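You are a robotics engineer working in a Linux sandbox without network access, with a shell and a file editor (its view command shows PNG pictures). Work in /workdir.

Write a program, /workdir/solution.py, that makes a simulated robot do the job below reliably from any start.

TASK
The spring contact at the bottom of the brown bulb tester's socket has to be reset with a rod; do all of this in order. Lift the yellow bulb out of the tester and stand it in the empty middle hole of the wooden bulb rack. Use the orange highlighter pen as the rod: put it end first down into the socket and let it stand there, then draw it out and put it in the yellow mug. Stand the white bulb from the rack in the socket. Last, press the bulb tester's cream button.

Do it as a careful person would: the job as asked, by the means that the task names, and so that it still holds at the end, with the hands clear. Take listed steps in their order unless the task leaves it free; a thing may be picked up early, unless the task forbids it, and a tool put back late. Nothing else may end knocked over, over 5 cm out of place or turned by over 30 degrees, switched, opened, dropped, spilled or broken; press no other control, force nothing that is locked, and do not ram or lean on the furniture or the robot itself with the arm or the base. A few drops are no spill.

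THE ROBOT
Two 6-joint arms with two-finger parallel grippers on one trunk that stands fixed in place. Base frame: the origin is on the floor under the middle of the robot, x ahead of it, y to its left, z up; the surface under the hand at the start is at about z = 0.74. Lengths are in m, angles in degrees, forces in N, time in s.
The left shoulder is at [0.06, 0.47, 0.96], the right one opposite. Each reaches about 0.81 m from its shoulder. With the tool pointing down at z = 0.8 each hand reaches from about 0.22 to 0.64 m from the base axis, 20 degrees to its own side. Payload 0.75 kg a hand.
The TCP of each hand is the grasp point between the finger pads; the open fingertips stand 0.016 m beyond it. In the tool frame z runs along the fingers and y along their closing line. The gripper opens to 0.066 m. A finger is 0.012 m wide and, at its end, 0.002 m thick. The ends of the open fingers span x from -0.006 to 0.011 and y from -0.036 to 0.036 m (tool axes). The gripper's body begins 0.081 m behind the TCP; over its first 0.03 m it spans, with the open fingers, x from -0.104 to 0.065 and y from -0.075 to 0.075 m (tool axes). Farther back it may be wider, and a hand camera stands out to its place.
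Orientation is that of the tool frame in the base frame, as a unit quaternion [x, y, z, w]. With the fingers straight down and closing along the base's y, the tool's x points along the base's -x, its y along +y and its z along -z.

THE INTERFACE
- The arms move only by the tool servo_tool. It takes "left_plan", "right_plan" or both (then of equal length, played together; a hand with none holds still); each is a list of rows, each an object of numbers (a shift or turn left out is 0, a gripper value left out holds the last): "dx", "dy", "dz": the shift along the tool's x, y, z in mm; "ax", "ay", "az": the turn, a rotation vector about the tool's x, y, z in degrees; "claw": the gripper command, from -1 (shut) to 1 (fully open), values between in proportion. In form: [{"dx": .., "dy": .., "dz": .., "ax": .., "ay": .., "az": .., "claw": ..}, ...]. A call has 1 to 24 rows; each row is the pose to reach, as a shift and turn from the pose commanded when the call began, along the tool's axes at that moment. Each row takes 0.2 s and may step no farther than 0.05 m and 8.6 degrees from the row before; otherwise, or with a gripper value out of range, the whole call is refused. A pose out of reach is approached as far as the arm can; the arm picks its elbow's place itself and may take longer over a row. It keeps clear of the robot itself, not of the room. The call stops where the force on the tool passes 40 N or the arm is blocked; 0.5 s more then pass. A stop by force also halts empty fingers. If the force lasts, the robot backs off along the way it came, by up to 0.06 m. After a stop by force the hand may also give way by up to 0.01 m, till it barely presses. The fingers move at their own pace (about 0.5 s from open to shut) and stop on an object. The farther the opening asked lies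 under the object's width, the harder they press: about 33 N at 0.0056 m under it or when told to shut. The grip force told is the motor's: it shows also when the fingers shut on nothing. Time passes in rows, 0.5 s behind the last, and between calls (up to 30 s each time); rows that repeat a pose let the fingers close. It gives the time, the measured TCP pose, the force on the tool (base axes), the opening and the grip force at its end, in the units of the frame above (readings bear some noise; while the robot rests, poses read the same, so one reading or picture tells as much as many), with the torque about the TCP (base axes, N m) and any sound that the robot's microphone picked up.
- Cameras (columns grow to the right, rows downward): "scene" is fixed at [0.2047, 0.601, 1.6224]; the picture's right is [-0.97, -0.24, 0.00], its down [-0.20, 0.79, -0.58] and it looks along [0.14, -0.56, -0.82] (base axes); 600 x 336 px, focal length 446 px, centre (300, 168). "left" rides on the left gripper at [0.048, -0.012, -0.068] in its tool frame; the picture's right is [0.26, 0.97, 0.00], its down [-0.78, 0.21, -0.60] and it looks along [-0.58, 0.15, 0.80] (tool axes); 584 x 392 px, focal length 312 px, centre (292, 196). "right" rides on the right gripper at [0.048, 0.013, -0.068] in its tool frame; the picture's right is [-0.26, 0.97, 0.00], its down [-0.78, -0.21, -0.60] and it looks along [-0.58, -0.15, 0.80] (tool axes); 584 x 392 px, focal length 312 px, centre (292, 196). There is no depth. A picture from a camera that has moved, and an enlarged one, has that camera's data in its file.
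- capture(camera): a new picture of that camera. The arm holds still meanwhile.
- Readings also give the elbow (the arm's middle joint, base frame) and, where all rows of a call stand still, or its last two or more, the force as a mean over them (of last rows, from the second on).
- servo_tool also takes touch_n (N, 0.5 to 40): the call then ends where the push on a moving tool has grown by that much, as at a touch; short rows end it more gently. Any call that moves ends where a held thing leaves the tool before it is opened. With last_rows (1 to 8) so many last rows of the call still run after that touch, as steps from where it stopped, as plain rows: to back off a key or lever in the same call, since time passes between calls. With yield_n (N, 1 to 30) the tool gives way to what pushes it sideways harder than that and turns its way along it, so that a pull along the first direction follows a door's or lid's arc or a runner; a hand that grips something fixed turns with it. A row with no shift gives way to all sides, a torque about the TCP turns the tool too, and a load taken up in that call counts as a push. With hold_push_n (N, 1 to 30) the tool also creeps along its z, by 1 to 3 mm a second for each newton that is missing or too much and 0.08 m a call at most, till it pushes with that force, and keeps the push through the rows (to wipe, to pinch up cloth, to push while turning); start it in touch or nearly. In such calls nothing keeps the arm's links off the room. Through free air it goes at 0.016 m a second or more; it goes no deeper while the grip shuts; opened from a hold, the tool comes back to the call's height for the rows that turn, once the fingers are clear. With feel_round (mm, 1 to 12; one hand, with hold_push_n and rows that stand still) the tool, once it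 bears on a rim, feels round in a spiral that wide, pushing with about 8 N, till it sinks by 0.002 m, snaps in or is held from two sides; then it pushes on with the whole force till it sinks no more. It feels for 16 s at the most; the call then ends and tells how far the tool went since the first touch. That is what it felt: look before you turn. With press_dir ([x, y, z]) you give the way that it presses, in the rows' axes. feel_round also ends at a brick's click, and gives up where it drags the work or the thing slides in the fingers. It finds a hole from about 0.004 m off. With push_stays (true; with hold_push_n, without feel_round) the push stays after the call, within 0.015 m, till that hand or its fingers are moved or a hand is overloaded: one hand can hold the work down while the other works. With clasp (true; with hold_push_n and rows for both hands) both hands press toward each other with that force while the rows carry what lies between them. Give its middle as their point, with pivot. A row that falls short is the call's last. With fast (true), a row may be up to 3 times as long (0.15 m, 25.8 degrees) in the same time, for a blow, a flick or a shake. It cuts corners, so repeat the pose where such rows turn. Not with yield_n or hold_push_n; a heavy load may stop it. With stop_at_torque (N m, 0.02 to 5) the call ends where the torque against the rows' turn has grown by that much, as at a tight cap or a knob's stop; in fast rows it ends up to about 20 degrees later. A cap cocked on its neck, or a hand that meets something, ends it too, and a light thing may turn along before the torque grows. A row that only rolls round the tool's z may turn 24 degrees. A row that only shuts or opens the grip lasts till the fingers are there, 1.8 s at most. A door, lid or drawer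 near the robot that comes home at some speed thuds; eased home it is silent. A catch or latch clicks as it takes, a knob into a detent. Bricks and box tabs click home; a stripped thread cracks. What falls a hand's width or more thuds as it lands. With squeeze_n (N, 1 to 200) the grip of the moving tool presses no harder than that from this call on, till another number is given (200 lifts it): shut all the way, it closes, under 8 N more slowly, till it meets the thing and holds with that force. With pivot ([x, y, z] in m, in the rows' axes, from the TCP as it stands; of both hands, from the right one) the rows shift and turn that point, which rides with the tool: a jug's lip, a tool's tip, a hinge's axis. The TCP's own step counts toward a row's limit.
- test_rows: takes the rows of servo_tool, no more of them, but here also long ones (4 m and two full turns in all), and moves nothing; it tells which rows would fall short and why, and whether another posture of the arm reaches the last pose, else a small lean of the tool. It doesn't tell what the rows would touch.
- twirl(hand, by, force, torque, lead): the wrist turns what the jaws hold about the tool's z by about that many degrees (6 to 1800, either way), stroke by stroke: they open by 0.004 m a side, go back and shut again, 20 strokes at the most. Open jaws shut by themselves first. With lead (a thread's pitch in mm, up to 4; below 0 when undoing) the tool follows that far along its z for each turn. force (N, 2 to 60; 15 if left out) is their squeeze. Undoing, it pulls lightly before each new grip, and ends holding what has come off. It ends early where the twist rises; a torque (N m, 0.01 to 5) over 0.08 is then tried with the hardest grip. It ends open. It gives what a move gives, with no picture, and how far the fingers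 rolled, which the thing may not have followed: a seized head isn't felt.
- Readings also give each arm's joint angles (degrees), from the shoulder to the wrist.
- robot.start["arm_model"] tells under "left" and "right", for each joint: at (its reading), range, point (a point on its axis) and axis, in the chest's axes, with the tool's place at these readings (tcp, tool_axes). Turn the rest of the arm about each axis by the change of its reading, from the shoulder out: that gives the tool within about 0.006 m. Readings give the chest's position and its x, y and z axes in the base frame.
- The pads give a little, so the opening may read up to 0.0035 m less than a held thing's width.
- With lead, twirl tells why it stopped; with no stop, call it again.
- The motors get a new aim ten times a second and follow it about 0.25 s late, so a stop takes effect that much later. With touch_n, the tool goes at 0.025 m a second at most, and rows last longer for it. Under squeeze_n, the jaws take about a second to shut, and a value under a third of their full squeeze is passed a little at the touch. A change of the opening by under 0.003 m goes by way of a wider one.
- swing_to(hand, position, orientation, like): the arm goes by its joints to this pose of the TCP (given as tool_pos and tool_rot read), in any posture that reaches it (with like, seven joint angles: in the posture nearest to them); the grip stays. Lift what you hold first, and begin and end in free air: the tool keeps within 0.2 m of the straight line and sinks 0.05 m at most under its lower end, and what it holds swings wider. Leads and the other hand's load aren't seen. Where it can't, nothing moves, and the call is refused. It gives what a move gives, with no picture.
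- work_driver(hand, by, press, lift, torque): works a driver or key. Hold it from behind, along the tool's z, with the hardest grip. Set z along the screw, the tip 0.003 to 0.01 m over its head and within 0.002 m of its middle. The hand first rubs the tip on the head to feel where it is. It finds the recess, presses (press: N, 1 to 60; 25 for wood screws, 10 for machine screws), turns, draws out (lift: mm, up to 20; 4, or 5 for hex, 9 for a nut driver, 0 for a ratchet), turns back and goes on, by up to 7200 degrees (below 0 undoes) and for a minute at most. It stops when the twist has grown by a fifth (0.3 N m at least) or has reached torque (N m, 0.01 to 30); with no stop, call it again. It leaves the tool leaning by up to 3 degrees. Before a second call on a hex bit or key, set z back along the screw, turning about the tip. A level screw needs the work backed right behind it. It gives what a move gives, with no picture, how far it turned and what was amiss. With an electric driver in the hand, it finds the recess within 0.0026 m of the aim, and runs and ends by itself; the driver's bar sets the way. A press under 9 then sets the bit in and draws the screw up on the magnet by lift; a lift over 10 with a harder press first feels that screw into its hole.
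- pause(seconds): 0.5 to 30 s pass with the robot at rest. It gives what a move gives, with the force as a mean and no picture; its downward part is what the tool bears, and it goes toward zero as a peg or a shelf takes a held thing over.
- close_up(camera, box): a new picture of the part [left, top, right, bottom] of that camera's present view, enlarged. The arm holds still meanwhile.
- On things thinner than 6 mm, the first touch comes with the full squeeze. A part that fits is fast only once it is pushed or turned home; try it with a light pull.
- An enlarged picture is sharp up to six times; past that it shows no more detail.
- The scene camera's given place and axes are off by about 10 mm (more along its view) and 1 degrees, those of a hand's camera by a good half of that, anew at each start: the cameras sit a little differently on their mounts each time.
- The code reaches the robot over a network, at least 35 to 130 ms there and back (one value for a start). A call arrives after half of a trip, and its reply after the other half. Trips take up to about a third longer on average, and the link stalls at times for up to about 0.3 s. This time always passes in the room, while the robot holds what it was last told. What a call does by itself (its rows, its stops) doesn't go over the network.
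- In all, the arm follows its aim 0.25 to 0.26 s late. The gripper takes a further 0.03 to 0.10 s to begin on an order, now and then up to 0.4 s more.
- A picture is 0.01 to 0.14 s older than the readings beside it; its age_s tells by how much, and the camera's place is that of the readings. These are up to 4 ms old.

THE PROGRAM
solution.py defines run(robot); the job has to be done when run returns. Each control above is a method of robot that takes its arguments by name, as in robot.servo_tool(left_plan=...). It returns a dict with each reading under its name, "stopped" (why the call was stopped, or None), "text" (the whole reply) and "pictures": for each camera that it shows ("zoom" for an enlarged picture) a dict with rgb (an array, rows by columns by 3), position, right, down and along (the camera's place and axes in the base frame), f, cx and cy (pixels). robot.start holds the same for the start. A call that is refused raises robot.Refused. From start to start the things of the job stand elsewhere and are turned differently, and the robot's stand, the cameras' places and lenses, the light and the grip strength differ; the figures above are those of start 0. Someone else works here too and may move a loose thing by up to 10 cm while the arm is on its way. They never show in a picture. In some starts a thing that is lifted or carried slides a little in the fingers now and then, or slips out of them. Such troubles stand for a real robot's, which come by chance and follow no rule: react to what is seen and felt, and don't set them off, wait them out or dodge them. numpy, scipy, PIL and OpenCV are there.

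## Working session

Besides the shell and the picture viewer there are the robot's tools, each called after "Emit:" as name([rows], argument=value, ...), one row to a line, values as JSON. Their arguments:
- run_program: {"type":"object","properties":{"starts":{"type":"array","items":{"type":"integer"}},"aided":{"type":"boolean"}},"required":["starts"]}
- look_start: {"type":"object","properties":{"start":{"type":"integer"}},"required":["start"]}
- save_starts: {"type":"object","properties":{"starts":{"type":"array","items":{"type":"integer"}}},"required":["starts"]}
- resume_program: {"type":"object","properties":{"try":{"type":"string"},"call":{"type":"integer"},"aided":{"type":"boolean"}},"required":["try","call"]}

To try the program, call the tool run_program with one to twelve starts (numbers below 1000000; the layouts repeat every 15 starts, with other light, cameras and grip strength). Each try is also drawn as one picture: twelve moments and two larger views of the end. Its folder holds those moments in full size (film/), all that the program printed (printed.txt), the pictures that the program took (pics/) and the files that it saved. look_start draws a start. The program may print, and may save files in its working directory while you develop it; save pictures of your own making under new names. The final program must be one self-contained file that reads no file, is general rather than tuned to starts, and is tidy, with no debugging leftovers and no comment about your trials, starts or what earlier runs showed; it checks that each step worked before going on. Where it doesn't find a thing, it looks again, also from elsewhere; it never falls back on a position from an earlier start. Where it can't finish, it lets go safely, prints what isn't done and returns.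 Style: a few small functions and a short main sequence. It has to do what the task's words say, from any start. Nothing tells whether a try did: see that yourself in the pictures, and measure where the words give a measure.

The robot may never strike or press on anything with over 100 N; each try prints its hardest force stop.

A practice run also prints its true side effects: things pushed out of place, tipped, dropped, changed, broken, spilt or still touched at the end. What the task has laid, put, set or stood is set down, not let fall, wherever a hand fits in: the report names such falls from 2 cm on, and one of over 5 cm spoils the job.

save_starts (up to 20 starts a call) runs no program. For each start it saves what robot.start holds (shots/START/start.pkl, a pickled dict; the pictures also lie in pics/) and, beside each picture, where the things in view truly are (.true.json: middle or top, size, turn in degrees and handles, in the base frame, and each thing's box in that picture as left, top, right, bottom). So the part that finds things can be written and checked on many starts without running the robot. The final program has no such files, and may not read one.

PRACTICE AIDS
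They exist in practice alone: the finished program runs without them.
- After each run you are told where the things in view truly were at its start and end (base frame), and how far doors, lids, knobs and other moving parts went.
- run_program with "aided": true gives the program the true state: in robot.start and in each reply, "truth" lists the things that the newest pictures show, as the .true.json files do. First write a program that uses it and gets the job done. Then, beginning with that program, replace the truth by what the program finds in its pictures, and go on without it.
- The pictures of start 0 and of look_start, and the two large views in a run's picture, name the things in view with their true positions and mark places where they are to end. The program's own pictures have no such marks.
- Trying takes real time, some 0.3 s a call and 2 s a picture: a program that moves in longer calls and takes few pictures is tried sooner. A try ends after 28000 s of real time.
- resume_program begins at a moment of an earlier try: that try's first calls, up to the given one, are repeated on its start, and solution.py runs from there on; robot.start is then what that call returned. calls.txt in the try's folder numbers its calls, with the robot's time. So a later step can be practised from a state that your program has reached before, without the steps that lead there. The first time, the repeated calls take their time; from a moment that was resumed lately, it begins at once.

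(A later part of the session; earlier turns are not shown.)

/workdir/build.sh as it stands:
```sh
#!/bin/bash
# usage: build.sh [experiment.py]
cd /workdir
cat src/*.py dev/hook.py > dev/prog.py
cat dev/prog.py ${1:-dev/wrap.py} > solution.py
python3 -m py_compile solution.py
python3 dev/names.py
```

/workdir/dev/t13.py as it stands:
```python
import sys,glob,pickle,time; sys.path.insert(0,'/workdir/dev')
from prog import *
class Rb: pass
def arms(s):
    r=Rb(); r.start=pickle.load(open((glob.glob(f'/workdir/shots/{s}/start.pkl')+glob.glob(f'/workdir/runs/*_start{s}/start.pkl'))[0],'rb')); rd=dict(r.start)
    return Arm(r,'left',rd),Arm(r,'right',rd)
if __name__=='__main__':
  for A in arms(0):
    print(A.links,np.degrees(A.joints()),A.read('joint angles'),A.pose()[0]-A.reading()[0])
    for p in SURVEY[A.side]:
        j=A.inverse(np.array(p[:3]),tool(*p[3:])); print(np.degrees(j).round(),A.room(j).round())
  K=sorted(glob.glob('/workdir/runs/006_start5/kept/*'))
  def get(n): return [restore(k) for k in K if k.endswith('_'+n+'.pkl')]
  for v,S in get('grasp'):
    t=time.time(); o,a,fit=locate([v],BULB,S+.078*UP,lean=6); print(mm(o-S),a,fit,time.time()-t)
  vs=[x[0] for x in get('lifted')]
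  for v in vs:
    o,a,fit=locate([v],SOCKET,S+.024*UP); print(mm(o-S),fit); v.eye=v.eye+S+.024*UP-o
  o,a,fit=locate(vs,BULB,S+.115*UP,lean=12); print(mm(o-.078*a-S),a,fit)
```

```bash
cd /workdir && cat src/g_job.py
```

```text
# ---------------------------------------------------------------- the work

class Bench:
    def __init__(self, robot):
        readings = dict(robot.start)
        self.left, self.right = Arm(robot, "left", readings), Arm(robot, "right", readings)
        self.socket = Thing("socket", SOCKET, BROWN, 0.078, 0.023, 0.014, sides=((27, 22, 0.43), (-30, 22, 0.43)))
        self.cup = Thing("rack's middle hole", CUP, WOOD, 0.026, 0.016, 0.014, sides=((6, 26, 0.36), (-44, 24, 0.36)))
        self.mug = Thing("mug", MUG, YELLOW, 0.095, 0.085, 0.039, sides=((40, 28, 0.4), (-3, 28, 0.4)))
        self.button = Thing("button", BUTTON, BROWN, 0.056, 0.003, 0.011)
        self.pen = Thing("highlighter", PEN, ORANGE, 0.008, 0.061, 0.0085, hold=0.042, away=(0.07, 0, -0.08))
        self.blue = Thing("blue bulb", BULB, BLUE, 0.088, 0.078, 0.03)
        self.yellow = Thing("yellow bulb", BULB, AMBER, 0.133, 0.078, 0.03, home=self.socket)
        self.white = Thing("white bulb", BULB, WOOD, 0.088, 0.078, 0.03, opposite=self.blue,
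                           home=replace(self.cup, name="rack's end hole"))
        self.load = self.held = None

    # ---- seeing

    def survey(self):
        """Calibrate both arms from pictures of the bench, then find the things on it."""
        self.park(self.left)
        shots = []
        for arm in (self.right, self.left):
            for row in SURVEY[arm.side]:
                arm.travel(*pose_of(row))
                view = arm.look()
                shots.append((arm, arm.joints(), view))
        if not calibrate((self.left, self.right), shots):
            raise Failed("the pictures of the bench do not agree")
        self.seek(self.yellow, self.white, self.cup, self.button, self.mug)

    def seek(self, *things):
        """Look for things from one place after another."""
        self.park(self.left)
        missing = things
        for row in LOOKOUTS:
            self.right.travel(*pose_of(row))
            view = self.right.look()
            missing = [thing for thing in missing if not thing.find(self.right, view)]
            if not missing:
                break
        else:
            raise Failed(f"the {missing[0].name} is not to be seen")
        for thing in things:
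            thing.hole = thing.home
            if thing.hole:
                thing.hole.origin = thing.foot() + thing.hole.depth * UP

    def watch(self, thing, hole):
        """See from two sides how a thing stands against a hole, whose place is taken as given."""
        views, middle, hand = [], hole.origin + 0.045 * UP, []
        for side in hole.sides:
            self.right.travel(*watch_pose(self.right, middle, *side))
            views.append(self.right.look(middle, 0.17))
            hand.append(self.left.pose()[0])
            seen = replace(hole)
            if not seen.spot(views[-1:], 0.025):
                return False
            views[-1].eye += hole.origin - seen.origin
        views[0].eye += hand[1] - hand[0]
        hole.sides = hole.sides[::-1]
        seen = thing.spot(views, 0.025, 15, hole) or thing.spot(views, 0.045, 66, hole)
        note('watch', mm(thing.foot() - hole.origin), angle(thing.axis, UP), 'true', true_offset(thing, hole), self.left.read('wrist_force'))
        return seen

    # ---- moving

    def rise(self, arm):
        if arm.pose()[0][2] < HIGH - 0.02:
            arm.move(*above(arm, *arm.pose()), step=0.02)

    def park(self, arm):
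        self.rise(arm)
        arm.travel(*pose_of(PARK[arm.side]))

    def go_over(self, arm, place, axes):
        self.park(self.right if arm is self.left else self.left)
        self.rise(arm)
        arm.travel(*above(arm, place, axes))

    def approach(self, arm, thing, axes):
        """Bring the open hand before a thing, guided by the hand's own camera."""
        self.go_over(arm, thing.handle(axes) + axes @ thing.away, axes)
        for part in (1, 0.5):
            arm.move(thing.handle(axes) + part * axes @ thing.away, axes, step=0.012)
            if not thing.spot([arm.look()], 0.025 * part, 6, thing.hole):
                return False
        return True

    def note_hold(self, arm, thing):
        """Remember how a thing sits in the hand."""
        place, axes = arm.pose()
        self.load, self.held = (arm, thing), ((thing.origin - place) @ axes, thing.axis @ axes)

    def carry(self, arm, thing, foot, axes, step=0.004, tries=1):
        """Bring the held thing's foot to a place."""
        for _ in range(tries):
            if not arm.holds(thing) or norm((thing.foot() - foot) * [1, 1, 0.2]) < 0.0009:
                break
            arm.move(foot - axes @ (self.held[0] - thing.depth * self.held[1]), axes, step)
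            place, now = arm.pose()
            thing.origin, thing.axis = place + now @ self.held[0], now @ self.held[1]
            note('  carry', mm(thing.foot() - foot))

    def release(self, arm, thing):
        arm.grip(thing.opening())
        place, axes = arm.pose()
        arm.move(place - 0.06 * axes[:, 2], axes)
        self.rise(arm)

    # ---- handling

    def others(self, thing):
        return [bulb for bulb in (self.yellow, self.white, self.blue) if bulb.name != thing.name], self.mug

    def choose_grip(self, thing, hole):
        """Tool axes for taking a thing so that it can be set into a hole, and their awkwardness."""
        seated, choices = thing.seated(hole), []
        tilts = range(54, 91, 6) if thing.lies() else range(36, 57, 4)
        for tilt, roll in product(tilts, [0] if thing is self.pen else (0, -60, 60)):
            there, setting = best_axes(self.left, seated, tool(0, tilt, roll), UP, self.others(thing))
            for end in thing.ends():
                here, axes = best_axes(self.left, end, tool(0, tilt, roll), UP, self.others(thing))
                choices.append((here + there, end.shape, end.axis, axes, setting, (tilt, roll, round(here, 1))))
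        cost, thing.shape, thing.axis, axes, setting, tilt = min(choices, key=itemgetter(0))
        note('GRIP', thing.name, cost, tilt, axes[2, 1], np.degrees(self.left.inverse(thing.handle(axes), axes)).round(), np.degrees(self.left.inverse(seated.handle(setting), setting)).round())
        return cost, axes

    def take(self, arm, thing, axes):
        """Grip a thing and lift it clear. If its hole comes along, it is set back."""
        arm.grip(thing.opening())
        if not self.approach(arm, thing, axes):
            return False
        for _ in range(3):
            arm.move(thing.handle(axes), axes)
            note('take miss', mm((arm.pose()[0] - thing.handle(axes)) @ axes), arm.read('wrist_force'))
            if norm(arm.pose()[0] - thing.handle(axes)) < 0.0025:
                break
        arm.grip(0, squeeze_n=200 if thing is self.pen else 20)
        self.note_hold(arm, thing)
        foot, hole = thing.foot(), thing.hole
        self.carry(arm, thing, foot + ((hole.depth + 0.012) * thing.axis if hole else 0.04 * UP), axes)
        if hole and arm.holds(thing) and not (self.watch(thing, hole) and thing.hangs_over(hole)):
            note('JAM')
            self.carry(arm, thing, foot, axes)
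            return False
        return arm.holds(thing)

    def put(self, thing, hole):
        """Lower the held thing into a hole, lining it up by sight. True once it stands on the floor."""
        arm = self.left
        cost, axes = best_axes(arm, thing.seated(hole), np.eye(3), self.held[1], self.others(thing))
        note('PUT', cost)
        if cost == np.inf:
            self.lay_down(arm, thing)
            return False
        self.go_over(arm, hole.origin, axes)
        self.carry(arm, thing, hole.origin + 0.028 * UP, axes, step=0.012)
        for _ in range(10):
            hidden = thing.origin[2] < hole.origin[2]
            if not (arm.holds(thing) and (hidden or self.watch(thing, hole))):
                return False
            if thing.stands_in(hole):
                return True
            self.note_hold(arm, thing)
            if angle(thing.axis, UP) > 15:
                return False
            axes, height = swing(axes @ self.held[1], UP) @ axes, thing.foot()[2] - hole.origin[2]
            if height > -0.004:
                self.carry(arm, thing, hole.origin + 0.006 * UP, axes, tries=4)
            if -0.004 < height < 0.014:
                self.carry(arm, thing, hole.origin - 0.009 * UP, axes)
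            if thing.foot()[2] < hole.origin[2] - 0.004:
                self.carry(arm, thing, hole.foot(), axes)
        return False

    def lay_down(self, arm, thing):
        """Lay the held thing on a clear part of the bench, in line with the left arm."""
        places = [np.array([x, y, TABLE + thing.radius]) for x in (0.27, 0.33) for y in (-0.02, 0.03, 0.08)]
        place = max(places, key=lambda p: norm(p - self.mug.origin))
        laid = replace(thing, origin=place, axis=unit(flat(place - self.left.shoulder)))
        _, axes = min((best_axes(arm, end, np.eye(3), self.held[1], self.others(thing)) for end in laid.ends()),
                      key=itemgetter(0))
        self.go_over(arm, place, axes)
        self.carry(arm, thing, place - thing.depth * axes @ self.held[1], axes, step=0.008)
        self.release(arm, thing)

    def bring_in_reach(self, thing):
        """Move a thing that lies awkwardly, with whichever hand gets at it best."""
        choices = [(*best_axes(arm, end, tool(0, tilt), UP, self.others(thing)), arm, end)
                   for arm in (self.left, self.right) for tilt in range(50, 131, 10)
                   for end in thing.ends() + replace(thing, hold=0).ends()]
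        cost, axes, arm, end = min(choices, key=itemgetter(0))
        note('RELAY', arm.side, cost, end.hold, axes[2])
        if cost == np.inf:
            raise Failed(f"neither hand can get at the {thing.name}")
        if self.take(arm, end, axes):
            self.lay_down(arm, end)
        else:
            self.release(arm, end)
        arm.grip(OPEN)

    def rests_in(self, thing, hole):
        """Whether a thing that has been let go is seen in a hole."""
        thing.hole, thing.origin, thing.axis = hole, hole.foot() + thing.depth * UP, UP
        if hole is self.mug:
            self.right.travel(*watch_pose(self.right, hole.origin, 0, 40, 0.4))
            mouth = hole.origin + np.mgrid[-0.027:0.027:30j, -0.027:0.027:30j, 0:1].squeeze().T
            n = thing.patch.covers(self.right.look(), mouth).sum()
            note('in mug', n)
            there = n > 10
        else:
            there = self.watch(thing, hole) and thing.stands_in(hole)
        thing.hole = hole if there else None
        note('RESTS', thing.name, hole.name, there)
        return there

    def fetch(self, thing, hole):
        """Get a thing into the left hand, starting over whenever it is moved away or slips."""
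        for attempt in range(8):
            if not thing.hole:
                self.seek(thing)
            if thing.lies() and hole is self.mug:
                hole.depth = 0.071  # the hand will be level there, and has to stay over the rim
            cost, axes = self.choose_grip(thing, hole)
            if cost > 10 + 3 * attempt and thing.lies():
                self.bring_in_reach(thing)
            elif cost == np.inf:
                break
            elif self.take(self.left, thing, axes):
                thing.hole = None
                return
            else:
                self.release(self.left, thing)
                if thing.hole and not self.rests_in(thing, thing.hole):
                    self.seek(thing)
        raise Failed(f"the {thing.name} cannot be picked up")

    def transfer(self, thing, hole):
        """Move a thing into a hole and see that it stays there."""
        for _ in range(6):
            if self.left.holds(thing):
                self.seek(hole)
            else:
                self.fetch(thing, hole)
            if self.put(thing, hole) or not self.left.holds(thing):
                self.release(self.left, thing)
                if self.rests_in(thing, hole):
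                    return
        raise Failed(f"the {thing.name} does not stay in the {hole.name}")

    def press(self, button):
        """Tap a button with the shut fingertips, a little deeper each time, till it clicks."""
        arm = self.left
        for _ in range(3):
            axes = best_axes(arm, button, tool(0, 40), UP, self.others(button))[1]
            if self.approach(arm, button, axes):
                touch, arm.clicked = button.origin - TIP * axes[:, 2], False
                arm.grip(0)
                arm.move(touch + 0.018 * UP, axes)
                for depth in (0.002, 0.007, 0.012):
                    heights = np.r_[0.018 - (0.018 + depth) * np.sin(np.linspace(0, 1.5, 10)), 0.01, 0.018]
                    arm.follow([arm.inverse(touch + height * UP, axes) for height in heights])
                    note('press', depth, arm.clicked)
                    if arm.clicked:
                        return
                arm.grip(OPEN)
            self.seek(button)
        raise Failed("the button does not click")

    def clear_away(self):
        """Lay down whatever is still held, and take both hands out of the way."""
        if self.load and self.load[0].holds(self.load[1]):
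            self.lay_down(*self.load)
        self.go_over(self.left, *pose_of(REST))


def main(robot):
    bench = Bench(robot)
    robot.bench = bench
    steps = [("finding the things", bench.survey),
             ("standing the yellow bulb in the rack", bench.transfer, bench.yellow, bench.cup),
             ("standing the highlighter in the socket", bench.transfer, bench.pen, bench.socket),
             ("putting the highlighter in the mug", bench.transfer, bench.pen, bench.mug),
             ("standing the white bulb in the socket", bench.transfer, bench.white, bench.socket),
             ("pressing the button", bench.press, bench.button)]
    for number, (_, step, *things) in enumerate(steps):
        try:
            step(*things)
        except (Failed, robot.Refused) as trouble:
            print(f"Not done, as {trouble}:", "; ".join(name for name, *_ in steps[number:]))
            break
    with suppress(Failed, robot.Refused):
        bench.clear_away()
```

```bash
cd /workdir && ls dev runs | tr '\n' ' ' && cat dev/hook.py dev/wrap.py dev/ev.py lg dev/edit.py dev/sheet.py
```

```text
dev: __pycache__ cal.py cal2.pkl cal5.pkl cal9.pkl calib ctl.pkl e1.py e2.py e3.py e4.py e5.py e6.py e7.py edit.py ev.py hook.py kin.py mock.py mot.py motion.py names.py none.py prog.py recal.py sfm.py sfm4.pkl sfm6.pkl sheet.py t1.py t10.py t11.py t12.py t13.py t14.py t15.py t16.py t17.py t18.py t2.py t20.py t21.py t22.py t23.py t24.py t25.py t26.py t27.py t28.py t29.py t3.py t30.py t31.py t32.py t33.py t34.py t35.py t36.py t37.py t4.py t5.py t6.py t7.py t8.py t9.py wrap.py  runs: 002_start4 003_start0 003_start4 003_start6 004_start1 005_start2 005_start5 005_start9 006_start5 007_start5 008_start0 008_start1 008_start2 008_start3 009_start0 009_start2 010_start0 012_start1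 012_start10 012_start13 012_start14 012_start3 012_start8 013_start1 013_start14 013_start3 013_start8 014_start0 014_start1 015_start0 015_start14 016_start1 016_start10 016_start11 016_start13 016_start14 016_start5 016_start8 016_start9 017_start102 017_start104 017_start105 017_start106 017_start107 017_start108 017_start109 017_start111 018_start1 018_start102 018_start105 018_start106 # development-only helpers, prepended to the program by build.sh
import pickle as _pk, os as _os, time as _time
np.set_printoptions(precision=4, suppress=True, linewidth=200)
_LOG = [None, None]
def note(*a):
    if _LOG[0] is None: _LOG[0] = open('log.txt', 'w') if _os.path.exists('.link') else __import__('sys').stdout
    print(f'[{_LOG[1].n}]' if _LOG[1] else '', *[round(float(x), 4) if isinstance(x, (float, np.floating)) else x for x in a], file=_LOG[0], flush=True)
def mm(v): return (np.asarray(v) * 1000).round(1)
class Spy:
    def __init__(s, r): s.r = r; s.start = r.start; s.Refused = r.Refused; s.n = 0; s.T = {}; s.upd(r.start); _LOG[1] = s
    def upd(s, x):
        for t in x.get('truth', []):
            o = s.T.get(t['name']); s.T[t['name']] = t
            if o and t['name'] in ('highlighter', 'mug', 'bulb rack', 'bulb tester', 'battery tray') and norm(np.subtract(o['centre'], t['centre'])) > .004 and abs(o['centre'][2] - t['centre'][2]) < .003 and t['foot_top_z'][0] < .745: note('MOVED', t['name'], o['centre'], t['centre'], o['yaw'], t['yaw'])
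        w = x.get('left_grip_width')
        if w is not None:
            if abs(w - s.__dict__.get('w', w)) > .002: note('  width', w)
            s.w = w
    def __getattr__(s, k):
        def f(**kw):
            if s.__dict__.get('bench'): save_state(s.bench, s.n)
            t0 = _time.time(); x = getattr(s.r, k)(**kw); s.n += 1; s.upd(x)
            with open('wall.txt', 'a') as w: print(s.n, k, round(t0 % 1e5, 2), round(_time.time() - t0, 2), x.get('t'), file=w)
            if x.get('stopped'): note('STOPPED', x['stopped'])
            for l in x['text'].split('\n'):
                if k in ('servo_tool', 'pause', 'swing_to') and not l.startswith(('t:', 'left_', 'right_', 'chest', 'left joints', 'right joints', 'stop')): note('TEXT', l)
            return x
        return f
def keep(name, obj):
    def strip(o):
        if isinstance(o, View): return dict(rgb=o.rgb, f=o.f, cx=o.centre[0] + .5, cy=o.centre[1] + .5, eye=o.eye, axes=o.axes)
        if isinstance(o, (list, tuple)): return [strip(k) for k in o]
        if isinstance(o, dict): return {k: strip(v) for k, v in o.items()}
        return o
    _os.makedirs('kept', exist_ok=True)
    _pk.dump(strip(obj), open(f'kept/{_LOG[1].n:03d}_{name}.pkl', 'wb'))
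def restore(o):
    if isinstance(o, str) and o.endswith('.pkl'): o = _pk.load(open(o, 'rb'))
    if isinstance(o, dict): return View(o, o['eye'], o['axes']) if 'eye' in o else {k: restore(v) for k, v in o.items()}
    return [restore(k) for k in o] if isinstance(o, list) else o
def draw(view, *things, scale=1):
    im = cv2.resize(view.rgb, None, fx=scale, fy=scale, interpolation=cv2.INTER_CUBIC)
    for shape, foot, axis in things:
        for u, v in (view.project(shape.outline(foot, axis, view.eye)[0]) + .5) * scale:
            if 0 <= u < im.shape[1] and 0 <= v < im.shape[0]: im[int(v), int(u)] = (0, 255, 0)
    return im
def show(name, view, *things):
    if _LOG[1] is None: return
    _os.makedirs('shown', exist_ok=True)
    cv2.imwrite(f'shown/{_LOG[1].n:03d}_{name}.png', draw(view, *things)[..., ::-1])
TN = {'yellow bulb': 'yellow light bulb', 'white bulb': 'white light bulb', 'blue bulb': 'blue light bulb', 'highlighter': 'highlighter', 'socket': 'bulb tester socket', "rack's middle hole": 'bulb rack middle cup', 'mug': 'mug', 'button': 'bulb tester test button'}
def true_pose(name, T=None):
    t = (T or _LOG[1].T).get(TN.get(name))
    if t is None: return None
    if 'bulb' in name: return np.array(t['centre']) + .024 * UP, UP
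    if name == 'highlighter': return np.array(t['centre']), heading(t['yaw'])
    if name == 'socket': return np.array(t['top']) + .024 * UP, UP
    if name == 'mug': return np.array(t['centre']) - .019 * heading(t['yaw']) + .048 * UP, UP
    if name == 'button': return np.array(t['handles'][0]), UP
    return np.array(t['top']) + .016 * UP, UP
def true_offset(thing, hole):
    t = _LOG[1].T.get(TN[thing.name]); h = true_pose(hole.name)
    return t and h and (mm(t['centre'] - h[0] - UP * (.054 if 'bulb' in thing.name else .061)).tolist(), t.get('tilt'))
def spotted(thing, views, origin, axis, fit, reach, lean):
    if _LOG[1] is None: return
    note('  spot', thing.name, len(views), mm(origin - thing.origin), round(angle(axis, thing.axis), 1), round(fit, 2))
    tag = thing.name.split()[0].replace("'s", "")
    _LOG.append(0)
    keep(f'{len(_LOG):03d}_spot_' + tag, dict(views=views, name=thing.name, shape=(thing.shape.side, thing.shape.rims), cut=thing.hole and thing.hole.depth - thing.depth, prior=(thing.origin, thing.axis), got=(origin, axis, fit), reach=reach, lean=lean, T=dict(_LOG[1].T)))
    for k, v in enumerate(views[:2]): show(f'{tag}{k}', v, (thing.shape, origin, axis))
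_send = Arm.send
def _logged_send(self, poses, claw=None, **o):
    b = self.inverse(*self.aim), self.inverse(*self.reading()), self.readings['t']
    r = _send(self, poses, claw, **o)
    if self.side == 'left':
        with open('motion.pkl', 'ab') as f: _pk.dump((_LOG[1].n, b, [self.inverse(*p) for p in poses], self.inverse(*self.reading()), self.readings['t'], self.read('wrist_force'), claw), f)
    return r
Arm.send = _logged_send
def load_calibration(b):
    s = _os.getcwd().split('start')[1]
    for a, c in zip((b.left, b.right), _pk.load(open(f'/workdir/dev/calib/{s}.pkl', 'rb'))): a.zero, a.mount = c
    return int(s)
def save_state(b, n):
    _os.makedirs('state', exist_ok=True)
    arms = [{k: getattr(a, k) for k in ('zero', 'mount', 'aim', 'sag', 'friction')} for a in (b.left, b.right)]
    names = {id(t): k for k, t in vars(b).items()}
    things = {k: (t.origin, t.axis, names.get(id(t.hole)) if t.hole else None, t.shape.side, t.shape.rims) for k, t in vars(b).items() if isinstance(t, Thing)}
    _pk.dump((arms, things, b.held), open(f'state/{n}.pkl', 'wb'))
def resumed(robot, run, n):
    now = robot.start
    robot = Spy(robot); robot.start = _pk.load(open(f"/workdir/shots/{run.split('start')[1]}/start.pkl", 'rb')) if not _os.path.exists(f'/workdir/runs/{run}/start.pkl') else _pk.load(open(f'/workdir/runs/{run}/start.pkl', 'rb'))
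    robot.n = n; b = Bench(robot); b.left.readings.update(now)
    if _os.path.exists(f'/workdir/runs/{run}/state/{n}.pkl'):
        arms, things, b.held = _pk.load(open(f'/workdir/runs/{run}/state/{n}.pkl', 'rb'))
        for a, d in zip((b.left, b.right), arms): vars(a).update(d)
        for k, (o, a, h, side, rims) in things.items():
            t = getattr(b, k); t.origin, t.axis, t.hole = o, a, h and getattr(b, h); t.shape = copy(t.shape); t.shape.side, t.shape.rims = side, rims
    else: load_calibration(b)
    return robot, b
def found_one(thing, view, near, guess, origin, axis, fit):
    if _LOG[1] is None: print('found', thing.name, guess, mm(origin - guess), round(fit, 2)); return
    o = near.meet(near.project(origin), guess[2]); t = true_pose(thing.name)
    note('  find', thing.name, o, 'from guess', mm(o - guess), 'dz', mm(origin - o)[2], round(fit, 2), t and mm(o - t[0]))
    tag = thing.name.split()[0].replace("'s", ""); _LOG.append(0)
    keep(f'{len(_LOG):03d}_find_' + tag, dict(views=[view, near], name=thing.name, guess=guess, got=(origin, axis, fit)))
    show(f'find_{tag}_{len(_LOG)}', near, (thing.shape, origin, axis))
_look = Arm.look
def _kept_look(self, at=None, span=0.16):
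    v = _look(self, at, span)
    if at is None and self.side == 'right' and _LOG[1] and _LOG[1].n > 52: keep('whole', [v, dict(_LOG[1].T)])
    return v
Arm.look = _kept_look
def followed(arm, path, way):
    if _LOG[1] and arm.side == 'left':
        with open('follow.pkl', 'ab') as f: _pk.dump((_LOG[1].n, np.array(path), way, arm.joints(), arm.sag.copy(), arm.friction.copy()), f)
def run(robot):
    _pk.dump(dict(robot.start), open('start.pkl', 'wb'))
    try: main(Spy(robot))
    except Exception as e:
        note(__import__('traceback').format_exc()); print('CRASH', repr(e))
# one line of events per run
import sys,re,glob
for d in sorted(sum([glob.glob('/workdir/runs/'+a+'*') for a in sys.argv[1:]],[])):
    out=[]; low={}
    for l in open(d+'/log.txt'):
        w=l.split()
        if len(w)<2: continue
        n=w[0].strip('[]')
        if w[1]=='calibration': out.append(f"cal{int(w[3])/int(w[2]):.2f}/{float(w[4]):.1f}")
        elif w[1]=='GRIP': out.append('|'+n+w[2][0]+re.search(r'\d+\.\d|inf',l[6:]).group(0))
        elif w[1]=='watch': out.append('w'+str(round(float(re.search(r'\[(.*?)\]',l[6:]).group(1).split()[2]))))
        elif w[1]=='take': out.append('t')
        elif w[1]=='RESTS': out.append('ok' if w[-1]=='True' else 'NOTIN')
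        elif w[1] in('JAM','RELAY','MOVED'): out.append(w[1]+n+(w[2][:3] if len(w)>2 else ''))
        elif w[1]=='STOPPED': out.append(('LOST' if 'left the tool' in l else 'STOP')+n)
        elif w[1]=='press' and w[-1]=='True': out.append('p'+w[2])
        elif w[1]=='in': out.append('m'+w[-1])
        elif w[1]=='spot' and float(w[-1])<.33: out.append(f'low{n}{w[2][0]}{w[-1]}')
        elif w[1]=='TEXT' and 'thud' in l: out.append('THUD'+n)
        elif 'Traceback' in l: out.append('CRASH')
    print(d.split('start')[1],' '.join(out))
#!/bin/bash
# lg RUN FROM TO [exclude-regex]
awk -v a=$2 -v b=$3 '{n=substr($1,2)+0} n>=a && n<=b' /workdir/runs/$1/log.txt | grep -Ev "${4:-TEXT}" | sed -E 's/ +/ /g; s/\[ /[/g; s/ \]/]/g; s/from guess//; s/highlighter/pen/g; s/\.0,/,/g; s/\.0\]/]/g; s/([0-9]\.[0-9]{3})[0-9]/\1/g' | cut -c1-150
def sub(p,*pairs):
    s=open(p).read()
    for a,b in pairs:
        assert s.count(a)==1,(p,a,s.count(a)); s=s.replace(a,b)
    open(p,'w').write(s)
def cut(p,a,b,new):
    s=open(p).read(); i=s.index(a); j=s.index(b,i+1) if b else len(s)
    open(p,'w').write(s[:i]+new+s[j:])
import sys,glob
from PIL import Image, ImageDraw
def sheet(ims,out,cols=3,scale=1.0,labels=None):
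    ims=[Image.open(i) if isinstance(i,str) else Image.fromarray(i) for i in ims]
    w=int(max(i.size[0] for i in ims)*scale);h=int(max(i.size[1] for i in ims)*scale)
    W=Image.new('RGB',(cols*w,((len(ims)+cols-1)//cols)*h))
    for k,im in enumerate(ims):
        im=im.resize((int(im.size[0]*scale),int(im.size[1]*scale)),Image.LANCZOS).convert('RGB')
        if labels: ImageDraw.Draw(im).text((4,4),str(labels[k]),fill=(0,255,0))
        W.paste(im,((k%cols)*w,(k//cols)*h))
    W.save(out)
if __name__=='__main__':
    fs=sys.argv[3:]
    sheet(fs,'/workdir/view/a.png',int(sys.argv[1]),float(sys.argv[2]),[f.split('/')[-1] for f in fs])
```

View /workdir/start0/pics/000_scene.png

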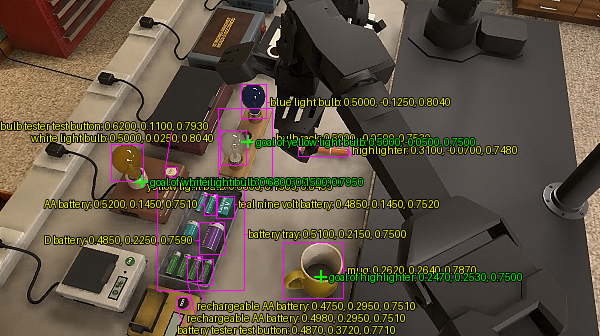

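```bash
cd /workdir && python3 dev/ev.py 016 017; cat dev/e7.py; cat dev/mock.py; cat dev/t35.py
```

```text
1 cal0.84/0.5 |73y6.1 t w8 w28 w8 w-16 w-17 ok |143h7.7 t t t w23 w5 w-20 w-23 ok |197h4.1 t w11 w30 w7 m234 ok |243w3.5 t low263w0.27 w12 w21 w4 w-22 w-24 ok p0
10 cal0.84/0.1 |75y6.2 t t t w12 w29 w6 w-14 w-15 ok |144h4.8 t t t MOVED158hig w25 w6 w-21 w-21 ok |199h4.3 t w11 w30 w7 m238 ok |243w3.6 t w10 w24 w6 w-22 w-23 ok p0
11 cal0.80/2.0 |73y5.6 t t w4 w28 w9 w-1 w-14 w-16 ok |153h3.9 t w28 w4 w-20 w-22 ok |205h4.0 t w9 w31 w6 m226 ok |253w3.4 t w9 w26 w5 w-21 w-23 ok p0
13 cal0.74/0.3 |75y5.9 t t t w6 w30 w5 w-13 w-17 ok |141h8.0 t MOVED154hig LOST154 |164h6.9 t w28 w4 w-19 w-22 ok |217h4.0 t w6 w30 w8 m237 ok |263w3.5 t t t low284w0.29 w15 w31 w8 low310w0.31 w-20 w-24 ok p0
14 cal0.72/0.4 |77y5.8 t t w7 w27 w9 w-16 w-16 ok |148h27.5 RELAY148rig t CRASH
5 cal0.68/21.5 |77y4.9 t t t w10 w29 w8 low127y0.32 w-15 w-16 ok |146h6.2 t w23 w6 w-21 w-22 ok |196h3.6 t t w10 w29 w9 m235 ok |242w3.1 t t w9 w23 w5 w-21 w-23 ok p0
8 cal0.80/0.8 |77y5.9 t t t w10 w31 w8 w-14 w-15 ok |146h4.9 t w30 w5 w-19 w-22 ok |198h4.0 t w12 w31 w6 m254 ok |243w3.6 t w12 w25 w6 w-22 w-24 ok p0
9 cal0.74/0.3 |75y6.0 t w4 w25 w8 w-4 w-14 w-16 ok |154h9.4 t w27 w6 w-21 w-22 ok |204h4.0 t w8 w27 w5 m219 ok |249w3.7 t low269w0.26 w10 w26 w6 low299w0.32 w-21 w-21 ok p0
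102 cal0.80/0.2 |75y6.1 t t t w8 w27 LOST107 low118y0.14 low118y0.16 w-16 NOTIN
104 cal0.70/0.2 |75y5.8 t w10 w26 w5 w-6 w-2 w-1 w-15 w-16 ok |174h22.5 RELAY174rig t |201h9.7
105 cal0.87/15.1 |73y5.9 t t t w3 LOST95 low106y0.08 low106y0.09 w-16 NOTIN
106 cal0.87/0.4 |68y6.1 t t t w11 w28 w8 w-13 w-17 ok |141h7.4 t LOST157 low166h0.05 low166h0.07 w-23 NOTIN
107 cal0.86/0.5 |75y5.8 t t w9 w28 w7 w-11 w-10 NOTIN
108 cal0.85/0.4
109 cal0.76/0.4
111 cal0.82/0.3 |77y4.8 t w8 w29 w8 w-11 w-17 ok |143h6.1 t w28 w4 w-21 w-22 ok |192h3.5 t t t w8 w29 w7 m233 ok |242w3.0 t t w11 w24 w6 w-21 w-23 ok p0.002
def run(robot):
    robot = Spy(robot); b = Bench(robot); L, R = b.left, b.right; load_calibration(b)
    b.park(L); R.travel(*pose_of(LOOKOUTS[0])); R.look()
    for t in (b.yellow, b.white, b.blue, b.socket, b.cup, b.mug): t.origin, t.axis = true_pose(t.name)
    b.white.hole = b.white.home; b.white.home.origin = b.white.foot() + .016 * UP
    def st(thing):
        t = robot.T[TN[thing.name]]; p, a = L.pose()
        note('ST', thing.name[0], round(L.readings['t']), *mm((np.array(t['centre']) - p) @ a).round().astype(int), t['tilt'], mm(L.read('grip_width')), L.read('grasp_force'))
    def wander(thing, n, z):
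        a = L.pose()[1]; st(thing); b.rise(L); st(thing); L.travel(np.array([.36, .0, 1.0]), a)
        for k in range(n):
            if not L.holds(thing): return
            L.move(np.array([.36, .0 - .04 * (k % 2), z + .05 * (k % 3)]), a, .015); L.look(); st(thing)
    try:
        for k in range(2):
            _, axes = b.choose_grip(b.white, b.socket)
            if not b.take(L, b.white, axes): b.release(L, b.white); break
            wander(b.white, 8, .87)
            ok = L.holds(b.white) and b.put(b.white, b.white.home); b.release(L, b.white)
            if not ok: break
        b.pen.hold = 0; b.pen.away = (.03, 0, -.08)
        for k in range(3):
            b.seek(b.pen)
            _, axes, end = min([(*best_axes(L, e, tool(0, t), UP, b.others(e)), e) for e in b.pen.ends() for t in (70, 90, 110)], key=itemgetter(0))
            note('slant', axes[2, 1]); b.take(L, end, axes); wander(end, 5, .85)
            b.lay_down(L, end)
    except Exception as e: note(__import__('traceback').format_exc())
# control-flow dry run: kinematic robot, faked vision, random failures
from t13 import *
import prog, os, random, traceback; os.chdir('/workdir'); sys.path.insert(0,'/workdir')
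from truthlist import truth
prog.Arm.send=prog._send; prog.note=lambda *a:None; prog.calibrate=lambda *a:True; prog.true_offset=lambda *a:None
class Mock:
    class Refused(Exception): pass
    def __init__(s,n):
        s.start=pickle.load(open(f'shots/{n}/start.pkl','rb')); s.r=dict(s.start); s.r['text']=''; s.n=0; s.T={**truth(0),**truth(n)}; s.last=None; s.low=9
    def servo_tool(s,left_plan=None,right_plan=None,**o):
        side='left' if left_plan else 'right'; rows=left_plan or right_plan; s.n+=1; assert 1<=len(rows)<=24
        P=np.array(s.r[side+'_tool_pos']); A=Rotation.from_quat(s.r[side+'_tool_rot']).as_matrix(); prev=np.zeros(6)
        for r in rows:
            v=np.array([r.get(k,0) for k in('dx','dy','dz','ax','ay','az')]); assert np.isfinite(v).all()
            assert norm(v[:3]-prev[:3])<50 and np.degrees(norm(turn_vector(turn(np.radians(v[3:]))@turn(np.radians(prev[3:])).T)))<8.6; prev=v
        s.r[side+'_tool_pos']=P+A@v[:3]/1000; s.r[side+'_tool_rot']=Rotation.from_matrix(A@turn(np.radians(v[3:]))).as_quat()
        if 'claw' in r:
            w=(r['claw']+1)*.033
            if w==0 and s.last.name!='button' and random.random()>P_FAIL: w=2*s.last.radius-.003
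            s.r[side+'_grip_width']=w; s.r[side+'_grasp_force']=20*(r['claw']==-1)
        elif s.r[side+'_grasp_force'] and random.random()<P_FAIL/4: s.r[side+'_grip_width']=0
        s.r['text']='heard: click' if s.r['left_grip_width']==0 and s.r['left_tool_pos'][2]<.83 and len(rows)>12 and random.random()>P_FAIL else ''
        return s.r
    def pause(s,seconds): s.n+=1; return s.r
    def capture(s,camera): s.n+=1; return s.r
    def close_up(s,camera,box): s.n+=1; return {'pictures':{'zoom':s.r['pictures'][camera]}}
def spot(t,views,reach,lean=0,hole=None):
    if not t.sides: R.last=t
    return random.random()>P_FAIL
def find(t,arm,view):
    if random.random()<P_FAIL*2: return False
    t.origin,t.axis=true_pose(t.name,R.T)
    if t.opposite: t.opposite.origin=true_pose('blue bulb',R.T)[0]
    if P_FAIL and t.name in('highlighter','mug'): t.origin=t.origin+heading(random.random()*360)*.08*random.random()
    if t.name=='highlighter' and random.random()<.5: t.origin,t.axis=np.array([.3,.03,.748]),heading(-60)
    return True
prog.Thing.spot,prog.Thing.find=spot,find
prog.Patch.covers=lambda s,v,p: np.ones(100)*(random.random()>P_FAIL)
for k in range(int(sys.argv[1])):
    random.seed(k); P_FAIL=(0,.05,.15,.3)[k%4]; R=Mock([14,9,2,3,4,5,6,8,1,10,11,13,0][k%13])
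    try: getattr(prog,'main',None)(R)
    except Exception: print(traceback.format_exc()[-500:]); break
    print(k,P_FAIL,R.n)
# Monte-Carlo planner check
from t13 import *
import os,prog; os.chdir('/workdir'); sys.path.insert(0,'/workdir')
from truthlist import truth
prog.note=lambda *a:None
g=np.random.default_rng(1)
for s in [0,1,2,3,4,5,6,8,9,10,11,12,13,14]*2:
    r=Rb(); r.start=pickle.load(open(f'/workdir/shots/{s}/start.pkl','rb')); b=Bench(r); T={**truth(0),**truth(s)}
    for t in (b.yellow, b.white, b.blue, b.pen, b.socket, b.cup, b.mug, b.button): t.origin, t.axis = true_pose(t.name,T)
    b.yellow.origin=b.cup.foot()+.078*UP
    b.pen.origin,b.pen.axis=b.socket.foot()+.061*UP,UP; c0,axes=b.choose_grip(b.pen,b.mug)
    m=b.mug.origin
    while True:
        b.mug.origin=m+heading(g.random()*360)*g.uniform(.05,.1)
        if .21<b.mug.origin[0]<.41: break
    c1,_=best_axes(b.left,b.pen.seated(b.mug),np.eye(3),UP@axes,b.others(b.pen))
    rooms=[b.right.room(b.right.inverse(*watch_pose(b.right,b.mug.origin+.045*UP,*side))) for side in b.mug.sides+((0,40,.4),)]
    places = [np.array([x, y, TABLE + .0085]) for x in (0.27, 0.33) for y in (-0.02, 0.03, 0.08)]
    place = max(places, key=lambda p: min(norm(p - t.origin) for t in (b.mug,b.white,b.blue,b.yellow)))
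    b.pen.origin,b.pen.axis=place,unit(flat(place - b.left.shoulder))
    b.mug.depth=.071
    print(s,b.mug.origin[:2].round(2),np.round([c0,c1,b.choose_grip(b.pen,b.socket)[0],b.choose_grip(b.pen,b.mug)[0]],1),np.round(rooms),place[:2])
```

```bash
cd /workdir && ./lg 017_start102 75 112 "xxx" | head -40; echo; ./lg 017_start105 73 97 xxx; echo; grep -h ST runs/018_start105/log.txt | head -30 | cut -c1-80; ls runs/017_start102 runs/017_start102/shown; cat dev/t13.py | head -30
```

```text
[75] find mug [0.359 0.227 0.835]  [6.3 48.5 0.] dz 2.8 0.51 None
[75] GRIP yellow bulb 6.195 (48, 60, np.float64(2.6)) 0.643 [-23. 64. 43. -29. 30. 98.] [-55. 65. 51. 45. 27. 1.]
[81] spot yellow bulb 1 [-10. -4.8 6.9] 0.5 0.57
[84] spot yellow bulb 1 [0.6 -1.2 -0.3] 2.3 0.57
[85] take miss [0.7 -3.6 1.8] [-11.2 4.4 -3.2]
[86] take miss [-0.1 -1.7 1.9] [-5.3 3. 0.1]
[87] take miss [-0.6 -0.9 1.3] [-6.3 2.1 -2.3]
[88] width 0.063
[89] carry [-0.5 1.6 -7.]
[92] spot socket 1 [-10.9 -12.3 6.7] 0.0 0.69
[95] spot socket 1 [-12.7 -7.9 7.2] 0.0 0.73
[95] spot yellow bulb 2 [11.2 4.7 -3.7] 3.4 0.49
[95] watch [-0.2 -2.3 7.9] 1.927 true None [-0.1 -1.2 -2.2]
[95] PUT 3.794
[99] carry [-1. -0.9 2.8]
[102] spot rack's middle hole 1 [-1.7 -1.1 3.6] 0.0 0.63
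[106] spot rack's middle hole 1 [-2.6 -0.4 4.1] 0.0 0.69
[106] spot yellow bulb 2 [4.4 1.1 -3.9] 2.6 0.37
[106] watch [3.8 -3.3 27.] 2.652 true None [1.1 -2.2 -1.6]
[107] width 0.040
[107] STOPPED stopped in row 3 (left hand): the held thing left the tool; the commanded pose is now the measured one
[108] width 0.0
[108] carry [3.2 -3.5 13.3]
[109] width 0.066

[73] find mug [0.246 0.251 0.835]  [-18.3 48.8 0.] dz -0.3 0.61 None
[73] GRIP yellow bulb 5.994 (48, 60, np.float64(2.4)) 0.643 [-24. 62. 46. -29. 28. 99.] [-55. 64. 51. 45. 27. 0.]
[79] spot yellow bulb 1 [-2. 0.8 4.1] 0.8 0.54
[82] spot yellow bulb 1 [0.6 -0.6 -0.2] 1.8 0.5
[83] take miss [1.3 -3.1 2.6] [-15.5 5.6 -2.2]
[84] take miss [1.3 -1.5 2.7] [-3.7 1.5 -1.9]
[85] take miss [1.1 -2.1 2.8] [3.9 -1.8 -2.9]
[86] width 0.063
[87] width 0.059
[87] carry [-2.5 -1.8 -4.4]
[90] spot socket 1 [-1.9 -5.4 3.7] 0.0 0.65
[93] spot socket 1 [-4.5 -1.8 3.4] 0.0 0.65
[93] spot yellow bulb 2 [10.6 9.9 -10.8] 15.6 0.45
[93] watch [3.7 -11.1 2.9] 13.799 true None [-2.7 0.7 -1.9]
[93] PUT 3.742
[95] width 0.011
[95] STOPPED stopped in row 8 (left hand): the held thing left the tool; the commanded pose is now the measured one
[96] width 0.0

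[22] ST w 41 20 2 17 1 57.1 18.1
[23] ST w 45 20 1 16 3 56.2 15.5
[27] ST w 51 22 0 10 6 54.8 16.6
[30] ST w 54 23 0 11 6 54.8 17.0
[33] ST w 58 23 0 11 6 54.8 16.6
[36] ST w 62 22 0 11 6 54.8 16.7
[39] ST w 65 22 0 11 6 54.8 17.1
[42] ST w 68 22 0 11 6 54.8 17.1
[45] ST w 72 23 0 11 6 54.8 16.9
[48] ST w 75 22 1 11 6 54.8 16.8
[98] ST w 170 19 2 18 1 57.1 17.6
[99] ST w 174 19 4 16 3 56.2 15.8
[103] ST w 180 18 4 16 3 56.2 15.0
[106] ST w 183 18 4 17 3 56.2 15.6
[109] ST w 186 19 3 16 3 56.2 15.1
[112] ST w 190 18 5 14 5 55.6 17.3
[115] ST w 194 18 5 14 5 55.6 16.8
[118] ST w 197 19 4 14 5 55.6 17.1
[121] ST w 201 18 4 14 5 55.6 16.5
[124] ST w 204 18 5 15 5 55.6 17.1
[126] STOPPED stopped in row 5 (right hand): the force on the tool passed its li
[178] ST h 306 2 0 22 74 14.4 17.5
[179] ST h 309 2 0 22 73 14.3 17.3
[183] ST h 316 1 0 21 73 14.3 17.2
[186] ST h 319 1 1 22 74 14.3 16.6
[189] ST h 323 2 0 21 73 14.3 17.2
[192] ST h 327 1 1 21 73 14.3 16.7
[195] ST h 330 2 1 21 73 14.3 16.6
[226] ST h 395 9 3 11 89 14.8 19.1
[227] ST h 398 8 2 10 90 14.8 19.2
runs/017_start102:
calls.txt
film
film.png
follow.pkl
kept
log.txt
motion.pkl
pics
printed.txt
shown
solution.py
start.pkl
state
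wall.txt

runs/017_start102/shown:
058_find_yellow_3.png
060_find_blue_4.png
062_find_white_5.png
064_find_rack_6.png
066_find_button_7.png
068_find_mug_8.png
073_find_mug_9.png
075_find_mug_10.png
081_yellow0.png
084_yellow0.png
092_socket0.png
095_socket0.png
095_yellow0.png
095_yellow1.png
102_rack0.png
106_rack0.png
106_yellow0.png
106_yellow1.png
114_rack0.png
118_rack0.png
118_yellow0.png
118_yellow1.png
136_find_yellow_23.png
import sys,glob,pickle,time; sys.path.insert(0,'/workdir/dev')
from prog import *
class Rb: pass
def arms(s):
    r=Rb(); r.start=pickle.load(open((glob.glob(f'/workdir/shots/{s}/start.pkl')+glob.glob(f'/workdir/runs/*_start{s}/start.pkl'))[0],'rb')); rd=dict(r.start)
    return Arm(r,'left',rd),Arm(r,'right',rd)
if __name__=='__main__':
  for A in arms(0):
    print(A.links,np.degrees(A.joints()),A.read('joint angles'),A.pose()[0]-A.reading()[0])
    for p in SURVEY[A.side]:
        j=A.inverse(np.array(p[:3]),tool(*p[3:])); print(np.degrees(j).round(),A.room(j).round())
  K=sorted(glob.glob('/workdir/runs/006_start5/kept/*'))
  def get(n): return [restore(k) for k in K if k.endswith('_'+n+'.pkl')]
  for v,S in get('grasp'):
    t=time.time(); o,a,fit=locate([v],BULB,S+.078*UP,lean=6); print(mm(o-S),a,fit,time.time()-t)
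  vs=[x[0] for x in get('lifted')]
  for v in vs:
    o,a,fit=locate([v],SOCKET,S+.024*UP); print(mm(o-S),fit); v.eye=v.eye+S+.024*UP-o
  o,a,fit=locate(vs,BULB,S+.115*UP,lean=12); print(mm(o-.078*a-S),a,fit)
```

```bash
cd /workdir && ls runs/016_start1/shown | tr '\n' ' '; python3 dev/sheet.py 3 0.9 runs/017_start102/shown/095_yellow0.png runs/017_start102/shown/095_yellow1.png runs/017_start102/shown/106_yellow0.png runs/017_start102/shown/106_yellow1.png $(ls runs/016_start1/shown/*white[01].png | sed -n '3,4p')
```

```text
058_find_yellow_3.png 060_find_blue_4.png 062_find_white_5.png 064_find_rack_6.png 066_find_button_7.png 068_find_mug_8.png 073_find_mug_9.png 079_yellow0.png 082_yellow0.png 088_socket0.png 091_socket0.png 091_yellow0.png 091_yellow1.png 098_rack0.png 102_rack0.png 102_yellow0.png 102_yellow1.png 107_rack0.png 111_rack0.png 111_yellow0.png 111_yellow1.png 120_rack0.png 124_rack0.png 124_yellow0.png 124_yellow1.png 130_rack0.png 134_rack0.png 134_yellow0.png 134_yellow1.png 143_find_highlighter_27.png 143_find_highlighter_28.png 150_highlighter0.png 153_highlighter0.png 166_socket0.png 169_highlighter0.png 169_highlighter1.png 169_socket0.png 174_socket0.png 177_highlighter0.png 177_highlighter1.png 177_socket0.png 185_socket0.png 188_highlighter0.png 188_highlighter1.png 188_socket0.png 194_socket0.png 197_highlighter0.png 197_highlighter1.png 197_socket0.png 203_highlighter0.png 206_highlighter0.png 212_socket0.png 215_highlighter0.png 215_highlighter1.png 215_socket0.png 223_mug0.png 226_highlighter0.png 226_highlighter1.png 226_mug0.png 232_mug0.png 235_highlighter0.png 235_highlighter1.png 235_mug0.png 250_white0.png 253_white0.png 259_rack0.png 263_rack0.png 263_white0.png 263_white1.png 271_socket0.png 274_socket0.png 274_white0.png 274_white1.png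 280_socket0.png 283_socket0.png 283_white0.png 283_white1.png 288_socket0.png 291_socket0.png 291_white0.png 291_white1.png 297_socket0.png 300_socket0.png 300_white0.png 300_white1.png 305_button0.png 308_button0.png 
```

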